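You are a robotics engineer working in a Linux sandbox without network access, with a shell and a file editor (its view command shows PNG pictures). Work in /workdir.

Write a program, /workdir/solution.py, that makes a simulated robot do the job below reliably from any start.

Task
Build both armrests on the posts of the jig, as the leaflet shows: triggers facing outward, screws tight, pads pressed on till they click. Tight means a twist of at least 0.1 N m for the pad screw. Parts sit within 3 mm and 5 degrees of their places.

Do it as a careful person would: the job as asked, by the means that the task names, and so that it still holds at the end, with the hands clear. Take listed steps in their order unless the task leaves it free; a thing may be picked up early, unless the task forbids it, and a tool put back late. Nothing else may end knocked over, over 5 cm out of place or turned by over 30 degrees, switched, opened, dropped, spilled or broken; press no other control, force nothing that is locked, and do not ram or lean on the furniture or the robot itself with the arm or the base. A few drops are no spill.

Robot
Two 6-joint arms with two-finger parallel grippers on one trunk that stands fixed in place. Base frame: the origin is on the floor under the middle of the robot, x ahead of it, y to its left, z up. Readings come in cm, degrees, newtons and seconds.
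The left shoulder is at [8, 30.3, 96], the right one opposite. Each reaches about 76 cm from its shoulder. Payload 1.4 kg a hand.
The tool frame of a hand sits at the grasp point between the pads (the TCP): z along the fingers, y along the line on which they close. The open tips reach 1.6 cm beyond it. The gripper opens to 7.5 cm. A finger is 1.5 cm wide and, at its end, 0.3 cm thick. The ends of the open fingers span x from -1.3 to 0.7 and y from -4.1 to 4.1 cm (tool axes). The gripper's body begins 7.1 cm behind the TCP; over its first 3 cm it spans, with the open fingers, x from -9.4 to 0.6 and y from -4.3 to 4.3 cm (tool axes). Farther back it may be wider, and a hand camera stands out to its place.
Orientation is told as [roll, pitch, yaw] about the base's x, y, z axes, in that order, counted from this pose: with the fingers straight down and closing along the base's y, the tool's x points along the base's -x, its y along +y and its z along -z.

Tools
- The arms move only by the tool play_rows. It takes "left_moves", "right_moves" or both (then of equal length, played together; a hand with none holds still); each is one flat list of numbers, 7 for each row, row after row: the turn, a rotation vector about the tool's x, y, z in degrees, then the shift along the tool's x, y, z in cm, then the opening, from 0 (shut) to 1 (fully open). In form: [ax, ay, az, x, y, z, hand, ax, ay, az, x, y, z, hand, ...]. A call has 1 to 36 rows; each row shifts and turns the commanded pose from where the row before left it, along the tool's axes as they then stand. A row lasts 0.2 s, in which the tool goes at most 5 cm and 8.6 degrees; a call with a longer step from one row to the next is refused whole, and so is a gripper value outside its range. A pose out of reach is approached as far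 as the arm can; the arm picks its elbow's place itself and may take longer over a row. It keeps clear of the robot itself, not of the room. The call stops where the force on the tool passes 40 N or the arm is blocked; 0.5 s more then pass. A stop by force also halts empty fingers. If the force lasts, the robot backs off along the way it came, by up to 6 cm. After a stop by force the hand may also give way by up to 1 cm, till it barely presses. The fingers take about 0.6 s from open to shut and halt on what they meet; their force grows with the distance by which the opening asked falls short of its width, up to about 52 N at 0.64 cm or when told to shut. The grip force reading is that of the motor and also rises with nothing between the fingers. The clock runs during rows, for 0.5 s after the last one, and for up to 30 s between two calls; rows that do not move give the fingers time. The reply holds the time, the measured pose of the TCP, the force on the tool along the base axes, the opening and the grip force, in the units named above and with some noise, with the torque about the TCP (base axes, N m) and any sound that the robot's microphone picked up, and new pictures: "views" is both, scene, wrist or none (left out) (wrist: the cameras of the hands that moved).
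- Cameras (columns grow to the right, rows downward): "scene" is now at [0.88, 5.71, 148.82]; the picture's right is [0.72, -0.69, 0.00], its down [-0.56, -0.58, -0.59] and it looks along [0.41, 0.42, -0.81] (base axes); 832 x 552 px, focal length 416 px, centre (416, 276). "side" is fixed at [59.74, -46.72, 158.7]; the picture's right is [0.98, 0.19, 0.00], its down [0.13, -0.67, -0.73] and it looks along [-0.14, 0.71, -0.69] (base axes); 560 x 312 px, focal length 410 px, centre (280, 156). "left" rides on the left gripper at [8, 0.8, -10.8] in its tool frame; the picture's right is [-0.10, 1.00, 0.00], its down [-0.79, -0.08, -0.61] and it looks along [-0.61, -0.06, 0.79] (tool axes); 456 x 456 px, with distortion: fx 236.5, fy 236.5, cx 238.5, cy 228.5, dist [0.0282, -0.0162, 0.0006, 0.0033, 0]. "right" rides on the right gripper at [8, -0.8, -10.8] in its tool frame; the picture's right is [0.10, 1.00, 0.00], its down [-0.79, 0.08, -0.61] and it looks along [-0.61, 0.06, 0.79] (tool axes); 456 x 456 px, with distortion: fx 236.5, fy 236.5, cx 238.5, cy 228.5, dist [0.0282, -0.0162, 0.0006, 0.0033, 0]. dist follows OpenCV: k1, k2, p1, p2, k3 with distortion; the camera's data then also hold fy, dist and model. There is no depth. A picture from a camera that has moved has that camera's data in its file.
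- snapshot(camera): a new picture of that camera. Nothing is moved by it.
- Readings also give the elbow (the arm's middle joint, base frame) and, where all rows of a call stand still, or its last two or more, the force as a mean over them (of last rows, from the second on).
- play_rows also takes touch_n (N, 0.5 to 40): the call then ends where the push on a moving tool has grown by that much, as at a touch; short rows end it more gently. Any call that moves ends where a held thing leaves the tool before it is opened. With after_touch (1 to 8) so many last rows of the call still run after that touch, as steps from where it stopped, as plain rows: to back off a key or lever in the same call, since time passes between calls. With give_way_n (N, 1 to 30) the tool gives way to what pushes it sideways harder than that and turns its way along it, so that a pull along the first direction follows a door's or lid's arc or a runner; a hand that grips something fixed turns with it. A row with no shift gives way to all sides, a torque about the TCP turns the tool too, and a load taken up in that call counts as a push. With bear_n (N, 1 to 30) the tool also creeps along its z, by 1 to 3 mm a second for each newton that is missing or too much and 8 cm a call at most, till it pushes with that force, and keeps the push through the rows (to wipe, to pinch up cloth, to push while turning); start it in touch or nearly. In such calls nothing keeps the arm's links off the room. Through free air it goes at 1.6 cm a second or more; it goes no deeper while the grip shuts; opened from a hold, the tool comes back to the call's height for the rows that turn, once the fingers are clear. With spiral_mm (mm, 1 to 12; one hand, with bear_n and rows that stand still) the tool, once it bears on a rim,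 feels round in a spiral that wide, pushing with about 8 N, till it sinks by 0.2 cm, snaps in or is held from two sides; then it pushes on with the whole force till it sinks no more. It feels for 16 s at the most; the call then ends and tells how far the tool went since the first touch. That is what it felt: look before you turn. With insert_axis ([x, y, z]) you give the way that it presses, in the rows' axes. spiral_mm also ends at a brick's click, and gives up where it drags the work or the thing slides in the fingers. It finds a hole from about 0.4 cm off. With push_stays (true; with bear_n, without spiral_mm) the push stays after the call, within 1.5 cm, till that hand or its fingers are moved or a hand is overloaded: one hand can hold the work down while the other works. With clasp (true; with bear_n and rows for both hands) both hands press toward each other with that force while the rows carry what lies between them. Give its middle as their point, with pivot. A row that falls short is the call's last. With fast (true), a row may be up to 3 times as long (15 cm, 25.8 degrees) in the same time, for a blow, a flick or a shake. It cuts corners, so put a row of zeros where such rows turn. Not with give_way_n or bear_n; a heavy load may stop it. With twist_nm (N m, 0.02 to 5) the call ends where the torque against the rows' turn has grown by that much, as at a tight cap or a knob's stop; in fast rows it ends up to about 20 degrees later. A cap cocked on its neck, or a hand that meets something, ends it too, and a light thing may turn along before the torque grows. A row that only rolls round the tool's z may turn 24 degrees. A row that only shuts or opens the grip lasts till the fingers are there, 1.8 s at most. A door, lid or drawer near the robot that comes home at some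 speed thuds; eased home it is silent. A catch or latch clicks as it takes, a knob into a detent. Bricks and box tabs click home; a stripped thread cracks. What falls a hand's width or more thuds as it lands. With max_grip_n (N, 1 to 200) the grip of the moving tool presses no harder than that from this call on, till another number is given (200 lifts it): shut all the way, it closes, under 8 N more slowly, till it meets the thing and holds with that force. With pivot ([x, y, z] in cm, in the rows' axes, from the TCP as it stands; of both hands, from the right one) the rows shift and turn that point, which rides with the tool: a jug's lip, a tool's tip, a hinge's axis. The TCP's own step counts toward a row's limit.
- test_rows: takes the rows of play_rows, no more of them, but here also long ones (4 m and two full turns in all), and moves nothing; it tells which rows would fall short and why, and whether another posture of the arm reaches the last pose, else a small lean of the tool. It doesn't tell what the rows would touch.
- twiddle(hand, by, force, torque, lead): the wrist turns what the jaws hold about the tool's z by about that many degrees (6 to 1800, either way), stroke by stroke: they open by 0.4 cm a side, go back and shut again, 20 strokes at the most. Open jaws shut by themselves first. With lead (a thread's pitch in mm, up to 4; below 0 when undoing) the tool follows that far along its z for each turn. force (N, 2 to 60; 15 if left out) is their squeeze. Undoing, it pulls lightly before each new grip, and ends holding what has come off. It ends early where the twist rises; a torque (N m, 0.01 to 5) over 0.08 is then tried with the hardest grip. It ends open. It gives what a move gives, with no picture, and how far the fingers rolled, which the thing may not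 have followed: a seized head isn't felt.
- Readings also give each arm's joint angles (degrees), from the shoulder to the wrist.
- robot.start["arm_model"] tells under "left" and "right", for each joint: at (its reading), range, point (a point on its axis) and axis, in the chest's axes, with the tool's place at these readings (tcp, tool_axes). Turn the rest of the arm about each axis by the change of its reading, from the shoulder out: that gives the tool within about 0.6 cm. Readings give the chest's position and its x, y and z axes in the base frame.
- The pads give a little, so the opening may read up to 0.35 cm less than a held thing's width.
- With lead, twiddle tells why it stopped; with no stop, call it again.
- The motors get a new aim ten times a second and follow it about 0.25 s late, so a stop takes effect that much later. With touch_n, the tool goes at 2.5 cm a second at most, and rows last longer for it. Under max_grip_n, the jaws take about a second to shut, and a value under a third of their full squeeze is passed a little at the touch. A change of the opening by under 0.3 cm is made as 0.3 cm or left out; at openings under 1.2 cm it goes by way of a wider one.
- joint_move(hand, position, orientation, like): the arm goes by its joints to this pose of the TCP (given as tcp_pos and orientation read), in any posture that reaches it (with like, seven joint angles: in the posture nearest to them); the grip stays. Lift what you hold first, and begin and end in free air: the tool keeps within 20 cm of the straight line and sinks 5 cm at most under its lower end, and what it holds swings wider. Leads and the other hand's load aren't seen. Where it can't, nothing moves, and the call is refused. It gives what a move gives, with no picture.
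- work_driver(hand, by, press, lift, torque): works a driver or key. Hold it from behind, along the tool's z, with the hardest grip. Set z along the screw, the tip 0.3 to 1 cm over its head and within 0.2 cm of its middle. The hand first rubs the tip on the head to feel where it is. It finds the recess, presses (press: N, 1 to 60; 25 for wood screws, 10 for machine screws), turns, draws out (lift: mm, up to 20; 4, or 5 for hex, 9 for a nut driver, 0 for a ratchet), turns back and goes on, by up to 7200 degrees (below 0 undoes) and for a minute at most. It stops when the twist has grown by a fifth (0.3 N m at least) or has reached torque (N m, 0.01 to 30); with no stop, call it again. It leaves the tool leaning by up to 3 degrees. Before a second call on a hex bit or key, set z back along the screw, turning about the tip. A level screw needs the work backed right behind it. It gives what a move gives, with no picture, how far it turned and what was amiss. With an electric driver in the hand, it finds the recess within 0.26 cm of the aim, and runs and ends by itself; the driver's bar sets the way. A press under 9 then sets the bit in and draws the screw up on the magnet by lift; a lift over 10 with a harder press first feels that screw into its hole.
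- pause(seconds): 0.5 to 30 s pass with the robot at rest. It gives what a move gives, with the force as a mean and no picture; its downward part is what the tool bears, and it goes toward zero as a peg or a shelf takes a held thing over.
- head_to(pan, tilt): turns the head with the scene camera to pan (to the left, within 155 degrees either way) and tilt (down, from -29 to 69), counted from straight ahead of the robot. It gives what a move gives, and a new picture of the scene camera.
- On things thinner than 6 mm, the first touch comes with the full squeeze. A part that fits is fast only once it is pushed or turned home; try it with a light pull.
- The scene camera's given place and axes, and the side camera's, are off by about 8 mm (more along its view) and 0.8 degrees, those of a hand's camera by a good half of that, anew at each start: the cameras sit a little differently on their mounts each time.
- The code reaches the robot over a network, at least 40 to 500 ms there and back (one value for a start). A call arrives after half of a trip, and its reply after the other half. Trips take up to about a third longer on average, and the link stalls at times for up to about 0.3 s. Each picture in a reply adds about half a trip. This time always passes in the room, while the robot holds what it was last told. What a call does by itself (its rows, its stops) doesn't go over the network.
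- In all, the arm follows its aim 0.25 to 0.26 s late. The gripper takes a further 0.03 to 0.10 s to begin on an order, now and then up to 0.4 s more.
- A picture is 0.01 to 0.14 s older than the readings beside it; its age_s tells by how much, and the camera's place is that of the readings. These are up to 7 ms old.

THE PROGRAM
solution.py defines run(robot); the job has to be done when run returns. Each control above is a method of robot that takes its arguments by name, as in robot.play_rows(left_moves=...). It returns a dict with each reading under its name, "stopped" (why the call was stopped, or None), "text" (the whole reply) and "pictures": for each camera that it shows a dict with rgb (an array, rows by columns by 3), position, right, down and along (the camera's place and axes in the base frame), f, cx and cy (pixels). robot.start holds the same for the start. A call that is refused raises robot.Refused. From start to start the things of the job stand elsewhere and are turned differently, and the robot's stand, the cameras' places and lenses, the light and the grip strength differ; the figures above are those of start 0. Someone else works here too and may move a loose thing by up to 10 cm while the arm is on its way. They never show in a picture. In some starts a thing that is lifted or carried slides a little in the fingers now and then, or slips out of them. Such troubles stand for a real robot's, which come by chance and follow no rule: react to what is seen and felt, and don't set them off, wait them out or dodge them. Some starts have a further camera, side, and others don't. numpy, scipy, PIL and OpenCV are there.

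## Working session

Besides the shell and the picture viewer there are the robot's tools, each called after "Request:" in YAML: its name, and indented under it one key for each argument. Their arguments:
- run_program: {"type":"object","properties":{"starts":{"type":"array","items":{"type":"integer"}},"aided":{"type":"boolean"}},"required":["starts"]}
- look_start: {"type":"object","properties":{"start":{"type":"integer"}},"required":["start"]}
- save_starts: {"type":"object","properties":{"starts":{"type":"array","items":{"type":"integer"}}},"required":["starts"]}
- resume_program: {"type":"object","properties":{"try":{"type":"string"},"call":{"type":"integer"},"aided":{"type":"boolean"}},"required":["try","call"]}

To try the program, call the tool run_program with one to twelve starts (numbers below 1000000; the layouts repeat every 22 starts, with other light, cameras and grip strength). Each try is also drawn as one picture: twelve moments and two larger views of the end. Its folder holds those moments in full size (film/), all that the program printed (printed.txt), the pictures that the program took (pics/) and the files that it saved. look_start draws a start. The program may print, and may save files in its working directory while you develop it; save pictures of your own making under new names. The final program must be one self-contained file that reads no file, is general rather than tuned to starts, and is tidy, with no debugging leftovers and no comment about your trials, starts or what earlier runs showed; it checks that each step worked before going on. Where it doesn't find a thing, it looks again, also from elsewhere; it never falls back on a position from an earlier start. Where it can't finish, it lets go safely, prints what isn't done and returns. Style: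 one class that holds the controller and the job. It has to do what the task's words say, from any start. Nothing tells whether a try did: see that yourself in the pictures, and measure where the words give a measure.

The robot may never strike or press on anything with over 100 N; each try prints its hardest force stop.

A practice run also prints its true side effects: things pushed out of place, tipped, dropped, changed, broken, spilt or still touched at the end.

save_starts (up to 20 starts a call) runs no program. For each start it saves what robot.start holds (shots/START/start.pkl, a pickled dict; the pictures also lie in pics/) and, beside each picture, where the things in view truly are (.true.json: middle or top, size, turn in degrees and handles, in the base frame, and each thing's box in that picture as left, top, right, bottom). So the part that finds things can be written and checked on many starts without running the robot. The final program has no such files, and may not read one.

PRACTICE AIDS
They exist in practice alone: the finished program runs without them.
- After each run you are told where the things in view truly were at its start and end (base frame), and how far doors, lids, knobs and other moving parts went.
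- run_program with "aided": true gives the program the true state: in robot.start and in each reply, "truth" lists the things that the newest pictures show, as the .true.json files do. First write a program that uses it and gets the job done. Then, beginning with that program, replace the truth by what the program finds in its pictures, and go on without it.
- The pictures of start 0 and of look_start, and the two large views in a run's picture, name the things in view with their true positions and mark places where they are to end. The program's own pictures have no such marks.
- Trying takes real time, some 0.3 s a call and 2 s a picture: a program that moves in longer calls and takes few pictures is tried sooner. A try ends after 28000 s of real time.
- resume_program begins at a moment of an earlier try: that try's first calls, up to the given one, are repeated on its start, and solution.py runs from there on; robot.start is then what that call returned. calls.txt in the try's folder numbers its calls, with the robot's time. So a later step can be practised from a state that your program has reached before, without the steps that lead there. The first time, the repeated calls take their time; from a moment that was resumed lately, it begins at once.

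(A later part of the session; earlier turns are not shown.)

```bash
cd /workdir; cat src/e_plan.py; sed -n 1,215p src/f_job.py
```

```text
    # ------------------------------------------------------------ choosing grasps

    def grasp_costs(self, arm, thing, tools, openings, rise):
        """The cost of each tool pose at a thing, to be reached from rise above; infinite where it is impossible."""
        low, high = inverse(arm, tools), inverse(arm, shift(z=rise) @ tools)
        room = np.minimum(joint_room(low), joint_room(high))
        costs = np.full(room.shape, np.inf)
        for opening in np.unique(openings):
            chosen = np.argwhere((room > 0) & (np.asarray(openings) == opening))
            for k in range(0, len(chosen), 150):
                at = tuple(chosen[k:k + 150].T)
                gap = self.clearance(arm, low[at], opening, [thing], table=False, load=False, partner=False)
                bare, tight = gap.copy(), abs(gap + 0.18) <= 0.3
                if tight.any():
                    bare[tight] = self.clearance(arm, low[at][tight], opening, [thing], table=False, load=False, partner=False, spare=0.6)
                tips = apply(tools[at], FINGER[:, :3])[..., 2].min(-1) - TABLE
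                tilt = np.degrees(np.arccos(-tools[at][:, 2, 2]))
                cost = (0.08 * np.maximum(12 - room[at], 0) + 1.5 * np.maximum(0.9 - gap, 0) + 8 * np.maximum(0.12 - gap, 0)
                        + 0.04 * np.maximum(62 - high[at][:, 2], 0) + 0.02 * np.maximum(tilt - 25, 0) + 0.003 * abs(low[at][:, 5]))
                costs[at] = np.where((bare > 0.12) & (tips > 0.03), cost, np.inf)
        return costs

    def pick_costs(self, thing, grasps):
        """The cost of taking a thing from where it lies, for each arm (rows) and grasp (columns)."""
        tools = thing.pose @ np.array([grasp.approach for grasp in grasps])
        level = np.where(abs(tools[:, 2, 1]) < 0.1, [grasp.cost for grasp in grasps], np.inf)
        return np.array([level + self.grasp_costs(arm, thing, tools, [grasp.opening for grasp in grasps], 3.5) for arm in self.arms.values()])

    def put_costs(self, arm, thing, poses, grasps, rise, release=False):
        """The cost of holding a thing at each pose (rows) with each grasp (columns)."""
        tools = shift(z=[release * grasp.release for grasp in grasps]) @ (np.array(poses)[:, None] @ [grasp.pose for grasp in grasps])
        return self.grasp_costs(arm, thing, tools, [grasp.width + 0.9 for grasp in grasps], rise)

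    def best_pose(self, arm, poses, rise):
        """The index of the pose to which the arm best brings what it holds."""
        costs = self.put_costs(arm, arm.held, poses, [grasp(inv(arm.grip), arm.width)], rise)[:, 0]
        if not np.isfinite(costs.min()):
            raise Trouble('the %s cannot be brought to a place' % arm.held.kind)
        return costs.argmin()

    def staging_poses(self, thing):
        """Poses on free parts of the table where a thing can be put down to be gripped anew."""
        rest = RESTS[thing.kind][0][0]
        yaws = np.arange(0, 360, 15 if thing.kind == 'screw' else 30)
        spheres, boxes = box_beads(BOXES[thing.kind]), self.obstacles([thing])
        spots = []
        for x, y in itertools.product(np.arange(-32, -4, 4), np.arange(-28, 29, 4)):
            spot = apply(self.jig.pose, [x, y, 0])
            poses = flat(spot[0], spot[1], yaws) @ rest
            gaps = box_gap(place_beads(poses, spheres), *boxes)
            if spot[0] > 26 and (x < -16 or abs(y) > 20) and gaps.max() > 2.5:
                spots.append((min(gaps.mean(), 6), spot, poses[gaps > 2.5]))
        chosen = []
        for _, spot, poses in sorted(spots, key=first, reverse=True):
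            if all(norm(spot - taken) > 7 for taken, _ in chosen):
                chosen.append((spot, poses))
        if not chosen:
            raise Trouble('there is no room to put a %s down' % thing.kind)
        return np.concatenate([poses for _, poses in chosen])

    def choose_move(self, thing, seats, direct=True):
        """The first carry of the cheapest way to one of the seats: arm, grasp, and the seat or a pose on the table."""
        grasps, arms = GRASPS[thing.kind], list(self.arms.values())
        pairs = list(itertools.product(arms, grasps))

        def table(poses, *rise):
            return np.hstack([self.put_costs(arm, thing, poses, grasps, *rise) for arm in arms])

        targets = [seat.host.pose @ seat.offset for seat in seats]
        picks, puts = self.pick_costs(thing, grasps).ravel(), 2 * table(targets, PARTS[thing.kind].entry + 1.5, True)
        picks += self.random.uniform(0, min(0.6 * self.setbacks, 2), len(picks))
        options = picks + puts + (0 if direct else np.inf)
        if not options.min() < puts.min() + 3:
            stages = self.staging_poses(thing)
            staged = table(stages, 3.5)
            again = staged + [grasp.cost for _, grasp in pairs]
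            onward = (again + puts.min(0)).min(1)
            onward = np.minimum(onward, 3 + (again + (staged + onward[:, None]).min(0)).min(1))
            if picks.min() > 1.2:
                rough = list(twisted_grasps(thing))
                costs = self.pick_costs(thing, rough)
                best = [np.unravel_index(k, costs.shape) for k in np.argsort(costs.ravel())[:12]]
                pairs += [(arms[a], rough[g]) for a, g in best]
                picks = np.r_[picks, [costs[at] + 0.5 for at in best]]
                staged = np.hstack([staged] + [self.put_costs(arms[a], thing, stages, [rough[g]], 3.5) for a, g in best])
                options = np.pad(options, ((0, 0), (0, len(best))), constant_values=np.inf)
            options = np.vstack([options, picks + staged + onward[:, None] + 3])
            targets += list(stages)
        if not np.isfinite(options.min()):
            raise Trouble('no grasp brings the %s to its place' % thing.kind)
        row, column = np.unravel_index(options.argmin(), options.shape)
        return Record(arm=pairs[column][0], grasp=pairs[column][1], target=targets[row],
                      seat=seats[row] if row < len(seats) else None, cost=options.min())

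    # ------------------------------------------------------------ handling parts

    def find(self, kind):
        """A loose part of this kind, and the close view in which it has just been seen."""
        for _ in range(6):
            if not any(thing.sure for thing in self.loose(kind)):
                self.survey()
                self.locate(kind, 1)
            known = [thing for thing in self.loose(kind) if thing.sure]
            if not known:
                break
            view, thing = self.look_at(min(known, key=lambda thing: thing.tries))
            if thing:
                return view, thing
        raise Missing('no %s was found' % kind)

    def pick(self, arm, thing, grasp):
        kind = thing.kind
        self.park(self.other(arm))
        above = inverse(arm, shift(z=3.5) @ thing.pose @ grasp.approach)
        arm.opening = next((opening for opening in (7.5, 6, 4.5, 3) if opening > grasp.opening
                            and self.clearance(arm, above, opening) > 1), grasp.opening)
        view = self.go_and_look(arm, above)
        others = [t for t in self.things if t is not thing]
        options = []
        for pose in [thing.pose] + [pose for _, pose in detect(view, kind, others, thing.pose[:3, 3], 1.5, int(kind in SHINY), 9)]:
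            part = resting(kind, shift(*(pose - thing.pose)[:2, 3]) @ thing.pose, 0.5, 3)
            view.hand.step = np.zeros(6)
            seen, share = fit([(view, part)], others + [part], (4, 3, 2, 2), 5)[0]
            options.append((share if seen > 5 else 0.5, world(part), view.hand.step))
        share, pose, view.hand.step = max(options, key=first)
        self.note('pre-grasp', np.array([o[0] for o in options]), pose[:3,3]-thing.pose[:3,3], view.hand.step, pictures=[(view, [body(kind, pose)])])
        if share < 0.5:
            raise Trouble('the %s is no longer where it was' % kind)
        thing.pose = pose
        self.trust(arm, view.hand)
        goal = thing.pose @ grasp.approach
        self.jaws(arm, grasp.opening)
        self.line(arm, shift(z=0.6) @ goal)
        self.settle(arm, goal, FINGERTIPS, -0.12, 0.12, 0.08)
        miss = to_step(inv(self.tool(arm)) @ goal)
        self.jaws(arm, 0, PARTS[kind].squeeze)
        arm.held, arm.grip, arm.grip_width = thing, from_step(miss * [1, 0, 1, 0, 1, 0]) @ inv(grasp.pose), grasp.width
        arm.first_grip = arm.grip
        self.note('gripped', miss, arm.width, self.reply[arm.name + '_grasp_force'])
        self.line(arm, shift(z=3.5) @ goal, learn=0)
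        if grasp.twists:
            arm.grip_width = max(arm.width, 0.7 if kind == 'screw' else grasp.width - 0.25)
        self.check_grip(arm)

    def check_grip(self, arm):
        if arm.width < 0.25:
            self.lose(arm)
        if abs(arm.width - arm.grip_width + 0.1) > 0.4:
            raise Trouble('the %s is not in the fingers as it should be' % arm.held.kind)

    def release(self, arm, way):
        """Open the fingers a little and draw the hand back."""
        arm.held = None
        self.jaws(arm, arm.width + 0.9)
        self.line(arm, shift(*way) @ self.tool(arm), learn=0, hold=2)

    def put_down(self, arm, pose):
        goal = pose @ inv(arm.grip)
        goal = shift(z=max(0, TABLE + 0.06 - apply(goal, FINGER[:, :3])[:, 2].min())) @ goal
        self.travel(arm, shift(z=3) @ goal)
        self.line(arm, shift(z=0.4) @ goal)
        self.settle(arm, goal, FINGERTIPS, 0.1, 0.5, 0.2)
        height = apply(self.tool(arm), FINGERTIPS)[2] - apply(goal, FINGERTIPS)[2]
        self.probe(arm, FINGERTIPS, height + 0.1, height - 0.2)
        arm.held.pose, arm.held.distance = pose, np.inf
        self.release(arm, [0, 0, 3.5])

    def set_aside(self, arm):
        """Put what the hand holds back on the table, with the hand turned as it was at the pick."""
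        stages = self.staging_poses(arm.held)
        spheres = box_beads(BOXES[arm.held.kind])
        now, then = (place_beads(stages[0] @ inv(arm.first_grip) @ grip, spheres)[:, 2].min() for grip in (arm.grip, arm.first_grip))
        stages, arm.grip = shift(z=max(then - now, 0)) @ stages, arm.first_grip
        self.put_down(arm, stages[self.best_pose(arm, shift(z=0.3) @ stages, 3.2)])

    def tip_out(self, arm, end, away):
        """Tilt the held plate over a free spot, clear of a place, so that what lies in it slides off one end."""
        stages = self.staging_poses(arm.held)
        stages = stages[norm(stages[:, :2, 3] - away[:2]) > 10]
        options, boxes = [], self.obstacles([arm.held])
        for side, low in itertools.product((1, -1), repeat=2):
            corner = shift(2 * side, 7 * low)
            tilts = np.array([shift(z=0.7) @ shift(x=2 * side) @ rot(X, -low * angle) @ rot(Y, side * min(angle, 18)) @ inv(corner)
                              for angle in range(0, 61, 10)])
            poses = stages[:, None] @ tilts
            costs = self.put_costs(arm, arm.held, poses.reshape(-1, 4, 4), [grasp(inv(arm.grip), arm.width)], 1).reshape(len(stages), -1)
            room = box_gap(np.c_[apply(stages, [0, 3 * low, 0.5]), np.zeros(len(stages))][:, None], *boxes)
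            for path, cost in zip(poses, costs.max(1) + (low != end) + 0.2 * np.maximum(9 - room, 0) + self.random.uniform(0, 0.6, len(stages))):
                options.append((cost, path @ inv(arm.grip)))
        for cost, path in sorted(options, key=first)[:40]:
            if np.isfinite(cost) and self.clearance(arm, inverse(arm, path), partner=False).min() > 0.4:
                self.travel(arm, shift(z=2.5) @ path[0])
                self.drive(arm, inverse(arm, path).repeat(2, 0), learn=0)
                self.play(arm, [arm.aim + (-1) ** k * np.array([0, 0, 0, 1.5, 1.5, 4]) for k in range(8)] + [arm.aim], hold=3)
                self.note('tipped', cost, arm.held.pose[:3, 3])
                self.line(arm, shift(z=1) @ path[-1], learn=0)
                return
        raise Trouble('there is no room to tip the plate out')

    def post_observer(self, arm, seat):
        """Bring the other hand's camera to where it best adds to what this hand's camera tells of the held part."""
        observer, part, marks = self.other(arm), arm.held, np.array(PARTS[arm.held.kind].marks)
        observer.opening = FULL_OPENING
        hands, parts = self.robot_bodies()
        parts = [piece for piece in parts if hands[arm.name] in lineage(piece)]

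        def telling(viewer, q):
            camera = body('block', forward(viewer, q) @ viewer.mount)
            blockers = [piece for piece in parts if piece.kind != 'camera' or viewer is observer]
            return information(Record(**{**vars(viewer.lens), 'camera': camera, 'robot_parts': blockers}), part, self.things)

        def doubt(q):
            covariance = np.linalg.inv(own + telling(observer, q))
            levers = np.vstack([np.c_[np.eye(3), np.radians(np.cross(np.eye(3), mark)).T] for mark in marks])
            return np.diag(levers @ covariance @ levers.T) @ np.tile([1, 1, 0.3], len(marks))

        own = telling(arm, self.joints(arm)) + np.diag(np.array([0.3, 0.3, 0.3, 4, 4, 4]) ** -2.0)
        for near, far in ((13, 22), (20, 34)):
            options, rays = self.viewpoints(observer, apply(world(part), marks.mean(0)), near, far, clear=False)
            steep = unit(rays)[:, 2]
            good = (steep > 0.2) & (norm(options - self.joints(observer)) > 25)
            for height in (seat.part.stand, seat.part.entry + 3.5):
                good &= self.apart(observer, options, inverse(arm, self.over(arm, seat, height))) > 1.5
            merits = [doubt(q) * (1 + 6 * max(seat.part.steep - rise, 0)) for q, rise in zip(options[good][:70], steep[good])]
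            for goal in options[good][np.argsort(merits)[:25 * (len(merits) > 3)].astype(int)]:
                if self.route(observer, goal, 0):
                    self.travel(observer, goal)
                    return

    def measure(self, arm, host):
        """Find from both hands' cameras how the held part sits in the fingers, and where the hand is against the host."""
        views = self.views(arm, self.other(arm))
        hand = views[0].hand
        grip, doubt, pivot = arm.grip, GRIP_DOUBT, shift(*FINGERTIPS)
        if arm.held.kind in SHINY:
            # Coils and threads look alike along their axis, so there the grip is reckoned from how it was at the pick.
            grip = grip @ shift(z=(apply(inv(grip), FINGERTIPS) - apply(inv(arm.first_grip), FINGERTIPS))[2])
            doubt, pivot = AXIAL_GRIP_DOUBT, pivot @ rot(Y, np.degrees(np.arctan2(grip[0, 2], grip[2, 2])))
        held = loosened(arm.held.kind, grip, doubt, pivot, hand)
        fixed = [thing for thing in self.things if not thing.loose and thing.kind in ('jig', 'column', 'trigger', 'plate', 'holder')]
        bodies = [thing if thing is self.jig else loosened(thing.kind, thing.usual, SEAT_DOUBT, thing.usual @ shift(*PARTS[thing.kind].middle))
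                  for thing in fixed]
        fingers = [part for part in views[1].robot_parts if part.kind == 'finger' and part.parent is hand]
        others = bodies + [held] + [thing for thing in self.things if thing not in fixed + [arm.held]]
        fit([(views[1], item) for item in bodies], others, (4, 3), 4)
        carried = [(view, held) for view in views] + [(views[1], finger) for finger in fingers]
        search(carried + [(views[0], item) for item in bodies], others, [hand, held.parent])
        results = fit(carried + [(view, item) for view in views for item in bodies], others, (3, 3, 2, 2))
        self.note('measured', results[:4], held.parent.step, hand.step, views[1].hand.step, bodies[fixed.index(host)].parent and bodies[fixed.index(host)].parent.step,
                  pictures=[(view, bodies + [held] + fingers) for view in views])
        for thing, item in zip(fixed, bodies):
            thing.pose = world(item)
        arm.grip = inv(world(hand)) @ world(held)
        for view in views:
            self.trust(view.arm, view.hand)
        arm.held.pose = world(held)

    def miss(self, arm, seat):
        """Where the leading point of the held part is, counted from its place."""
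        mark = PARTS[arm.held.kind].marks[0]
        return apply(inv(seat.host.pose) @ self.tool(arm) @ arm.grip, mark) - apply(seat.offset, mark)

    def over(self, arm, seat, height, aside=(0, 0)):
        """The tool pose that holds the part over its seat."""
        return seat.host.pose @ shift(*aside, height) @ seat.offset @ inv(arm.grip)

    def tip(self, arm):
        return apply(arm.grip, PARTS[arm.held.kind].marks[0])

    def hover(self, arm, seat, height, aside=(0, 0), highest=0.7, lowest=0.12, looks=4):
        """Bring the held part, by eye, to where a dip of the shoulder lands it at this height over its seat."""
        part = seat.part
        for _ in range(looks):
            self.settle(arm, self.over(arm, seat, height, aside), self.tip(arm), lowest, highest, part.aim, 4, part.turn)
            self.measure(arm, seat.host)
            self.note('hover', self.miss(arm, seat), to_step(inv(seat.host.pose @ seat.offset) @ arm.held.pose)[3:])
            if self.settle(arm, self.over(arm, seat, height, aside), self.tip(arm), lowest - 0.07, highest + 0.2, 1.25 * part.aim, 0, 1.5 * part.turn):
                return

    def approach(self, arm, seat):
        """Carry the held part to just over its seat, with the other hand's camera looking on."""
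        self.travel(arm, self.over(arm, seat, seat.part.entry + 1.5))
        self.check_grip(arm)
        self.post_observer(arm, seat)
        self.measure(arm, seat.host)
        self.line(arm, self.over(arm, seat, seat.part.entry + 0.7))

    def feel_about(self, arm, seat):
        """Places round a seat's middle to try in turn; every few tries the onlooking camera moves to a new spot."""
        for count, aside in enumerate(SEARCH):
            if count % 3 == 2:
                self.post_observer(arm, seat)
                self.measure(arm, seat.host)
            yield aside

    def enter(self, arm, seat, release=None):
        """Feel the held part into the mouth of its seat, and on to the height at which it is to be let go, if one is given."""
        part = seat.part
        self.approach(arm, seat)
        for aside in self.feel_about(arm, seat):
            self.hover(arm, seat, part.mouth, aside, 0.7 + part.entry - part.mouth, 0.12 + part.entry - part.mouth)
            height = self.miss(arm, seat)[2]
            self.probe(arm, self.tip(arm), height - part.mouth + 0.33, height - part.entry - 0.1)
            self.note('probed', self.miss(arm, seat))
            if self.miss(arm, seat)[2] < part.mouth - 0.16:
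                if release and self.miss(arm, seat)[2] > release + 0.1:
                    self.probe(arm, self.tip(arm), self.miss(arm, seat)[2] - release, 0)
                if not release or self.miss(arm, seat)[2] < release + 0.25:
```

```bash
cd /workdir; sed -n 216,440p src/f_job.py; cat src/b2_models.py
```

```text
                    return
            self.hoist(arm, self.tip(arm), part.entry + 0.45 - self.miss(arm, seat)[2])
        raise Trouble('the %s does not go in' % arm.held.kind)

    def seat_pad(self, arm, seat):
        """Hook the pad's pocket over one corner of the plate, draw it against the plate's end and side, and level it."""
        def askew(side, end, roll, pitch, across, along, height=0):
            return (seat.host.pose @ seat.offset @ shift(-1.9 * side, 7 * end, 1.1 + height) @ rot(Y, side * roll) @ rot(X, -end * pitch)
                    @ shift(side * (1.9 + across), end * (along - 7)) @ inv(arm.grip))

        self.approach(arm, seat)
        corners = sorted(itertools.product((1, -1), repeat=2), key=lambda signs: -joint_room(inverse(arm, askew(*signs, 6, 2.5, 0, 0, 0.9))))
        for side, end in corners:
            point, axes = self.tip(arm), (seat.host.pose @ seat.offset)[:3, :3] * [side, end, 1]
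            self.line(arm, askew(side, end, 6, 2.5, 0.3, 0.3, 0.9))
            self.settle(arm, askew(side, end, 6, 2.5, 0.3, 0.3), point, 0.6, 1.1, 0.08, 4, 0.6)
            for pose, force in (((6, 2.5, 0.3, 0.3), [0, 0, -3]), ((6, 2.5, 0.3, 0), [0, -3, -2.5]), ((6, 0, 0.3, 0), [0, -2.5, -3]),
                                ((6, 0, 0, 0), [-4, 0, -3]), ((0, 0, 0, 0, -0.5), [-3, 0, -5]), ((0, 0, 0, 0, -0.9), [0, 0, -6])):
                self.lean(arm, askew(side, end, *pose), point, axes @ force)
            self.lean(arm, self.tool(arm), point, [0, 0, -1], 2)
            self.measure(arm, seat.host)
            self.note('pad', self.misfit(arm.held, seat))
            if self.misfit(arm.held, seat)[1] < 0.55:
                return
            self.line(arm, self.over(arm, seat, seat.part.entry + 0.8), learn=0)
            self.check_grip(arm)
            self.measure(arm, seat.host)
        raise Trouble('the pad does not go onto its plate')

    def press_home(self, pad):
        """Press on the middle of a pad with shut fingers, harder each time, till it clicks."""
        point, top, options = [0.1, 0, 1.5], apply(pad.pose, [0, 0, 2.72]), []
        tools = np.array([pinch(*top, heading, tilt) for heading in range(-80, 81, 10) for tilt in range(0, 61, 4)])
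        for arm in self.arms.values():
            for tool, cost in zip(tools, self.grasp_costs(arm, pad, tools, 0, 2.5)):
                if np.isfinite(cost):
                    q = inverse(arm, tool)
                    way = apply(tool, point) - link_poses(arm, q)[2][:3, 3]
                    force = np.r_[way[:2] / max(-way[2], norm(way[:2]) / 0.4), -1]
                    options.append((cost + 30 * abs(self.lead(arm, q, (point, force))).max(), arm, tool, force))
        if not options:
            raise Trouble('no hand reaches the top of the pad')
        cost, arm, tool, force = min(options, key=first)
        self.note('press', cost, arm.name, inverse(arm, tool), force)
        self.park(self.other(arm))
        self.travel(arm, shift(z=2.5) @ tool)
        self.jaws(arm, 0, 20)
        self.line(arm, shift(z=-0.2) @ tool, learn=0)
        for newtons in (18, 22, 26, 30, 34, 38):
            self.bear(arm, inverse(arm, tool), point, 5)
            self.lean(arm, tool, point, newtons * force, 4, 2)
            self.note('  pressed', newtons, apply(self.tool(arm), point) - top, self.reply[arm.name + '_wrist_force'])
            self.lean(arm, tool, point, [0, 0, -3], 3, 0)
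            if self.heard('snap'):
                break
        self.line(arm, shift(z=2.5) @ tool, learn=0)
        if not self.heard('snap'):
            raise Trouble('the pad did not click')

    def heard(self, word):
        return any(word in sound for sound in self.sounds)

    def insert(self, arm, seat, release):
        """Put the held part into its seat and let go of it."""
        thing, self.sounds = arm.held, []
        if thing.kind == 'pad':
            self.seat_pad(arm, seat)
        else:
            self.enter(arm, seat, release)
        if thing.kind == 'column':
            self.slide_down(arm, seat)
        elif thing.kind == 'plate':
            self.hover(arm, seat, 0.35, highest=0.13, lowest=-0.13, looks=6)
        self.note('down', self.miss(arm, seat))
        self.release(arm, [0, 0, 3.5])
        thing.pose, thing.loose = seat.host.pose @ shift(z=seat.part.stand) @ seat.offset, False
        share = self.inspect(thing, arm)
        self.note('INSERTED', thing.kind, share, self.misfit(thing, seat))
        found = to_step(inv(seat.host.pose @ seat.offset) @ thing.pose)
        thing.pose = thing.usual = seat.host.pose @ seat.offset @ from_step(found * [1, 1, 0, 0, 0, 1] * (thing.kind in ('trigger', 'plate'))) @ shift(z=seat.part.stand)
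        seat.post.parts[seat.name] = thing

    def misfit(self, thing, seat):
        """How far the marks of a part lie beside their places at the most, and how far over them."""
        marks = PARTS[thing.kind].marks
        misses = apply(inv(seat.host.pose) @ thing.pose, marks) - apply(seat.offset, marks)
        return np.array([norm(misses[:, :2]).max(), misses[:, 2].max()])

    def inspect(self, thing, arm):
        """Find where a part has come to rest on the jig; returns how much of its outline is seen there."""
        views = self.views(arm, self.other(arm))
        part = loosened(thing.kind, thing.pose, [0.3, 0.3, 0.5, 4, 4, 4], thing.pose @ shift(*PARTS[thing.kind].middle))
        fixed = [t for t in self.things if not t.loose and t.kind in ('jig', 'column', 'trigger', 'plate') and t is not thing]
        others = [part] + [t for t in self.things if t is not thing]
        results = fit([(view, item) for item in [part] + fixed for view in views], others, (5, 4, 3, 2, 2), 3)[:2]
        self.note('inspected', results, part.parent.step, pictures=[(view, [part]) for view in views])
        thing.pose = world(part)
        return results[:, 0] @ results[:, 1] / max(results[:, 0].sum(), 1)

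    def seats(self, kind, post, hole=0):
        """The poses in which a part may go onto a post; hole tells a screw's place along the column's top."""
        height, yaws = SEATS[kind]
        if kind == 'column':
            host, offsets = self.jig, [shift(0, 7 * post.side, height) @ rot(Z, 90 * post.side)]
        else:
            host = {**post.plan, **post.parts}['plate' if kind == 'pad' else 'column']
            offsets = [shift(1.35 * (kind == 'trigger'), hole, height) @ rot(Z, yaw) for yaw in yaws]
        return [Record(post=post, name=hole or kind, part=PARTS[kind], host=host, offset=offset) for offset in offsets]

    def open_seats(self, kind):
        """The seats that a part of this kind may take next. Of a post's screws the far one comes first, so no hand passes over one."""
        seats = []
        for post in self.posts:
            for name in [name for name in (holes(post) if kind == 'screw' else [kind]) if name not in post.parts][:1]:
                seats += self.seats(kind, post, name if kind == 'screw' else 0)
        return seats

    # ------------------------------------------------------------ the driver

    def draw_driver(self, screws):
        """Take the driver from its holder, with the arm and the grasp that reach all screws; each is a list of seats."""
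        grasps = GRASPS['driver']

        def costs(arm):
            return self.put_costs(arm, self.driver, [self.driver.pose], grasps, 7.5)[0] + sum(
                self.put_costs(arm, self.driver, [seat.host.pose @ seat.offset for seat in seats], grasps, 2.5).min(0) for seats in screws)

        cost, arm, grasp = min(((cost, arm, grasp.pose) for arm in self.arms.values() for cost, grasp in zip(costs(arm), grasps)), key=first)
        if not np.isfinite(cost):
            raise Trouble('no grasp of the driver reaches all screws')
        self.park(self.other(arm))
        arm.opening = FULL_OPENING
        view = self.go_and_look(arm, self.driver.pose @ grasp @ shift(z=-6))
        foot = body('block', self.holder.pose, sigma=[0.6, 0.6, 0.05, 0.1, 0.1, 2])
        pair = [body('driver', DRIVER_STOWED, foot), body('holder', np.eye(4), foot)]
        results = fit([(view, item) for item in pair], pair, (6, 4, 3, 2, 2), 10)
        self.note('driver', cost, results, foot.step, view.hand.step, pictures=[(view, pair[::-1])])
        if results[0, 1] < 0.5:
            raise Trouble('the driver is not in its holder')
        self.driver.pose, self.holder.pose = map(world, pair)
        self.holder.usual = self.holder.pose
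        self.trust(arm, view.hand)
        goal = self.driver.pose @ grasp
        self.line(arm, goal)
        self.settle(arm, goal, FINGERTIPS, -0.15, 0.15, 0.08)
        self.jaws(arm, 0)
        start, arm.aim = self.tool(arm), arm.read.copy()
        arm.held, arm.grip, arm.grip_width = self.driver, inv(start) @ self.driver.pose, grasps[0].width
        self.note('gripped', to_step(inv(goal) @ start), arm.width)
        self.check_grip(arm)
        for rise in range(1, 9):
            self.line(arm, shift(z=rise) @ start, learn=0)
            self.note('  drawn', rise, to_step(inv(self.holder.pose) @ self.driver.pose), self.reply[arm.name + '_wrist_force'])
            if self.tool(arm)[2, 3] < start[2, 3] + rise - 2.5:
                raise Trouble('the driver sticks in its holder')
        return arm

    def set_bit(self, arm, seat):
        """Put the bit into a screw's recess."""
        self.approach(arm, seat)
        for aside in self.feel_about(arm, seat):
            self.hover(arm, seat, seat.part.mouth, aside, lowest=0.2)
            height = self.miss(arm, seat)[2]
            self.probe(arm, self.tip(arm), height - seat.part.stand + 0.15, height - seat.part.entry - 0.1)
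            self.measure(arm, seat.host)
            miss = self.miss(arm, seat)
            self.note('bit', miss)
            if norm(miss[:2] - aside) < 0.17 and miss[2] < seat.part.mouth - 0.16:
                return
            self.hoist(arm, self.tip(arm), seat.part.entry + 0.5 - miss[2])
        raise Trouble('the bit does not find the screw')

    def run_screw(self, arm, seat):
        """Press the driver on till its clutch clicks; returns whether the screw is tight."""
        q = inverse(arm, shift(z=-self.miss(arm, seat)[2] / 2) @ self.tool(arm))
        force, heights, twists, self.sounds = 11.5, [], [], []
        self.bear(arm, q, self.tip(arm), 6)
        while self.bear(arm, q, self.tip(arm), force)['stopped'] and force > 8:
            force -= 1
        for _ in range(30):
            reply = self.call('pause', seconds=2)
            heights.append(self.miss(arm, seat)[2])
            twists.append(reply[arm.name + '_moment'][2])
            self.note('  run', force, self.miss(arm, seat), twists[-1], reply[arm.name + '_wrist_force'])
            if self.heard('click') or len(heights) > 4 and heights[-5] - heights[-1] < 0.04:
                break
        twisted = self.heard('click') or np.mean(twists[-3:]) - min(twists) > 0.25
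        self.bear(arm, q, self.tip(arm), 3)
        # The twist that is left in the bit wedges it in the recess.
        centre = apply(self.tool(arm), self.tip(arm))
        unwound = shift(*centre) @ rot(Z, 8) @ shift(*-centre) @ self.tool(arm)
        self.line(arm, unwound, learn=0, push=(self.tip(arm), [0, 0, -3]))
        self.measure(arm, seat.host)
        miss = self.miss(arm, seat)
        self.note('run', twisted, miss, self.reply[arm.name + '_moment'])
        for turn in (0, 5, -5, 10):
            self.line(arm, shift(z=2.5) @ shift(*centre) @ rot(Z, turn) @ shift(*-centre) @ unwound, learn=0)
            self.note('  out', self.miss(arm, seat))
            if self.miss(arm, seat)[2] > miss[2] + 1.2:
                return twisted and miss[2] < 0.2 and norm(miss[:2]) < 0.25
        raise Trouble('the bit sticks in the screw')

    def slide_down(self, arm, seat):
        """Let the held part slide down its guide till it stops."""
        for _ in range(12):
            height = self.miss(arm, seat)[2]
            self.line(arm, self.over(arm, seat, max(height - 1, -0.2)), step=0.3, learn=0.3 * (height > 1), push=(self.tip(arm), [0, 0, -0.5]))
            self.note('  slid', self.miss(arm, seat), self.reply[arm.name + '_wrist_force'])
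            if self.miss(arm, seat)[2] > height - 0.05:
                return

    def stow_driver(self, arm):
        seat = Record(part=PARTS['driver'], host=self.holder, offset=DRIVER_STOWED)
        self.enter(arm, seat)
        self.slide_down(arm, seat)
        self.note('stowed', self.miss(arm, seat))
        arm.held = None
        self.jaws(arm, FULL_OPENING)
        self.line(arm, self.tool(arm) @ shift(z=-6), learn=0)
        self.driver.pose = self.holder.pose @ DRIVER_STOWED

# ---------------------------------------------------------------- how things look: lists of convex pieces

def prism(x0, x1, y0, y1, z0, z1, corner=0.0, bevel=0.0):
    """Corners of a box with rounded upright edges and rounded rims."""
    arc = np.radians(np.linspace(0, 90, 6 if corner > 0.5 else 4 if corner else 1))
    rims = [(bevel * (1 - np.sin(a)), bevel * (1 - np.cos(a))) for a in np.radians([0, 30, 60, 90] if bevel else [0])]
    return np.array([[(x1 if sx > 0 else x0) - sx * (corner - (corner - inset) * np.cos(a)),
                      (y1 if sy > 0 else y0) - sy * (corner - (corner - inset) * np.sin(a)), z]
                     for rise, inset in rims for z in (z0 + rise, z1 - rise)
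                     for sx in (1, -1) for sy in (1, -1) for a in arc])


def disc(x, y, z, radius):
    a = np.linspace(0, 2 * np.pi, 24, endpoint=False)
    return np.c_[x + radius * np.cos(a), y + radius * np.sin(a), np.full(24, z)]


def rod(x, y, z0, z1, radius, top_radius=None):
    return np.vstack([disc(x, y, z0, radius), disc(x, y, z1, top_radius or radius)])


def piece(*corners, outline=True, solid=True):
    """A convex solid, or a flat mark on one. Solids hide what lies behind them."""
    points = np.vstack(corners)
    solid = solid and np.linalg.svd(points - points.mean(0), compute_uv=False)[2] > 1e-6
    planes = np.unique(ConvexHull(points).equations.round(4), axis=0) if solid else None
    centre = (points.min(0) + points.max(0)) / 2
    return Record(points=points, planes=planes, outline=outline, centre=centre, radius=norm(points - centre).max())


def slab(x0, x1, y0, y1, z0, z1, corner=0.0):
    """A box whose top face shows against its sides."""
    return [piece(prism(x0, x1, y0, y1, z0, z1, corner)), piece(prism(x0, x1, y0, y1, z1, z1, corner))]


def post_pieces(side):
    top = prism(-1.61, 1.61, 6.29, 7.71, 9.5, 9.5) * [1, side, 1]
    holes = [piece(disc(0, z, 7.92 * side, 0.22)[:, [0, 2, 1]]) for z in np.linspace(3.96, 8.38, 5)]
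    return [piece(prism(-1.8, 1.8, 6.1, 7.91, 1.96, 9.04) * [1, side, 1], top), piece(top)] + holes


def column_pieces():
    walls = [(-1.89, 1.89, 1.22, 4.79, 6, 8.4), (1.13, 1.89, 0.74, 1.3, 6, 8.4), (-1.89, -1.13, -0.1, 1.3, 6, 8.4), (-1.89, 1.89, -0.1, 1.3, 6, 6.8)]
    return ([piece(prism(-1.5, 1.5, -2.39, 2.39, 0, 6, 0.2)), piece(prism(-1.89, 1.89, -4.79, 4.79, 6, 8.4), solid=False),
             piece(prism(-1.13, 1.13, -1.22, 1.22, 8.4, 8.4)), piece(disc(0, 3.6, 8.4, 0.31)), piece(disc(0, -3.6, 8.4, 0.31))]
            + [piece(prism(*wall) * [1, side, 1], outline=False) for wall in walls for side in (1, -1)])


def finger_pieces():
    levels = [np.array([[0.61, 0, z], [0.61, thick, z], [back, inner, z], [back, inner + 0.26, z]])
              for z, thick, back, inner in [(1.47, 0.25, -0.43, 0), (1.14, 0.34, -0.8, 0), (-0.06, 0.55, -1.76, 0),
                                            (-1.26, 0.75, -2.87, 0.07), (-2.46, 1.23, -4.16, 0.19)]]
    return [piece(upper, lower, outline='rim') for upper, lower in zip(levels, levels[1:])]


PAD_TOP = prism(-2.77, 2.77, -10.01, 10.01, -1, 2.72, 1.79, 0.84)
SHINY = ('spring', 'screw')
MODELS = {
    'jig': (slab(-6, 6, -12.5, 12.5, 0.1, 1.35) + slab(-4, 4, -1.17, 1.17, 2.2, 2.65) + slab(-14.03, -11.02, -8, 8, 0, 1.55)
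            + [piece(prism(-2.15, 2.15, -7.9, 7.9, 1.5, 1.96)), piece(prism(-5.73, -4.46, -2.27, 2.27, 1.5, 1.5))]
            + [piece(disc(x, y, 1.47, 0.39)) for x in (-4.8, 4.8) for y in (-11.32, 11.32)]
            + [piece(disc(x, 0, 2.65, 0.39)) for x in (-3.1, 3.1)]
            + [piece(disc(-12.52, y, 1.55, 0.28)) for y in (-5.4, -1.8, 1.8, 5.4)] + post_pieces(1) + post_pieces(-1)),
    'column': column_pieces(),
    'trigger': slab(-2.43, -0.28, -1.19, 1.19, 0, 1.45) + [
        piece(prism(-0.28, 0.92, -0.68, 0.68, 0, 1.45)), piece(prism(0.92, 2.43, -1.18, 1.18, 0, 1.45, 0.25, 0.25)),
        piece(disc(-1.35, 0, 1.45, 0.65))],
    'spring': [piece(rod(0, 0, 0, 1.82, 0.59))],
    'plate': [piece(prism(-1.98, 1.98, -7, 7, 0, 0.2)), piece(prism(-1.98, -1.78, -7, 7, 0, 1.08)), piece(prism(1.78, 1.98, -7, 7, 0, 1.08)),
              piece(disc(0, 0, 0.2, 0.72)), piece(disc(0, 3.6, 0.2, 0.41)), piece(disc(0, -3.6, 0.2, 0.41))],
    'screw': [piece(rod(0, 0, 0, 0.32, 0.47), disc(0, 0, 0.44, 0.2), outline='rim'),
              piece(rod(0, 0, -1.25, 0, 0.245), disc(0, 0, -1.4, 0.13), outline='rim')],
    'pad': [piece(PAD_TOP[PAD_TOP[:, 2] > 1], prism(-2.77, 2.77, -10.01, 10.01, 0, 0, 1.79))],
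    'driver': [piece(prism(-2.1, 2.1, -2.09, 2.09, 11.4, 22, 0.59, 0.56)), piece(rod(0, 0, 8.77, 9.58, 0.68, 1.45), disc(0, 0, 11.4, 1.45)),
               piece(rod(0, 0, 0.89, 8.8, 0.32), disc(0, 0, 0.04, 0.07)),
               piece(prism(-2.91, -1.2, -0.38, 0.38, 9.99, 10.85)), piece(prism(1.2, 2.08, -0.38, 0.38, 9.99, 10.85))],
    'holder': slab(-3.24, 3.7, -13.71, 5.22, 0, 7.04) + [piece(disc(0, 0, 7.04, 0.37)), piece(rod(0, -8.5, 7.5, 19.6, 1.5), outline=False)],
    'block': [],
    'finger': finger_pieces(),
    'finger base': [piece(prism(-4.2, 0.7, 0, 1.3, -2.6, -2.6), prism(-7.4, 0.7, 0, 2.3, -4.6, -4.6), outline=False),
                    piece(prism(-9.6, 0.8, 0, 2.5, -6.4, -4.6), outline=False)],
    'palm': [piece(prism(-9.7, 0.9, -4.6, 4.6, -8.8, -5.2), outline=False), piece(rod(-4.4, 0, -20, -8.8, 3.2), outline=False)],
    'camera': [piece(prism(7, 10.4, -2.2, 2.2, -13.7, -10.3), outline=False), piece(prism(-2, 8, -1, 1, -12.7, -11.5), outline=False)],
    'upper arm': [piece(prism(-4.5, 4.5, -5.5, 5.5, -4, 31), outline=False)],
    'forearm': [piece(prism(-10, 0, -5, 5, -3, 8), prism(-9.5, -2.5, -4.5, 4.5, 8, 28), outline=False)],
    'wrist': [piece(prism(-4, 4, -4.5, 4.5, -3, 11), outline=False), piece(prism(-9.7, -4, -3, 3, 4.4, 10.4), outline=False)],
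}
```

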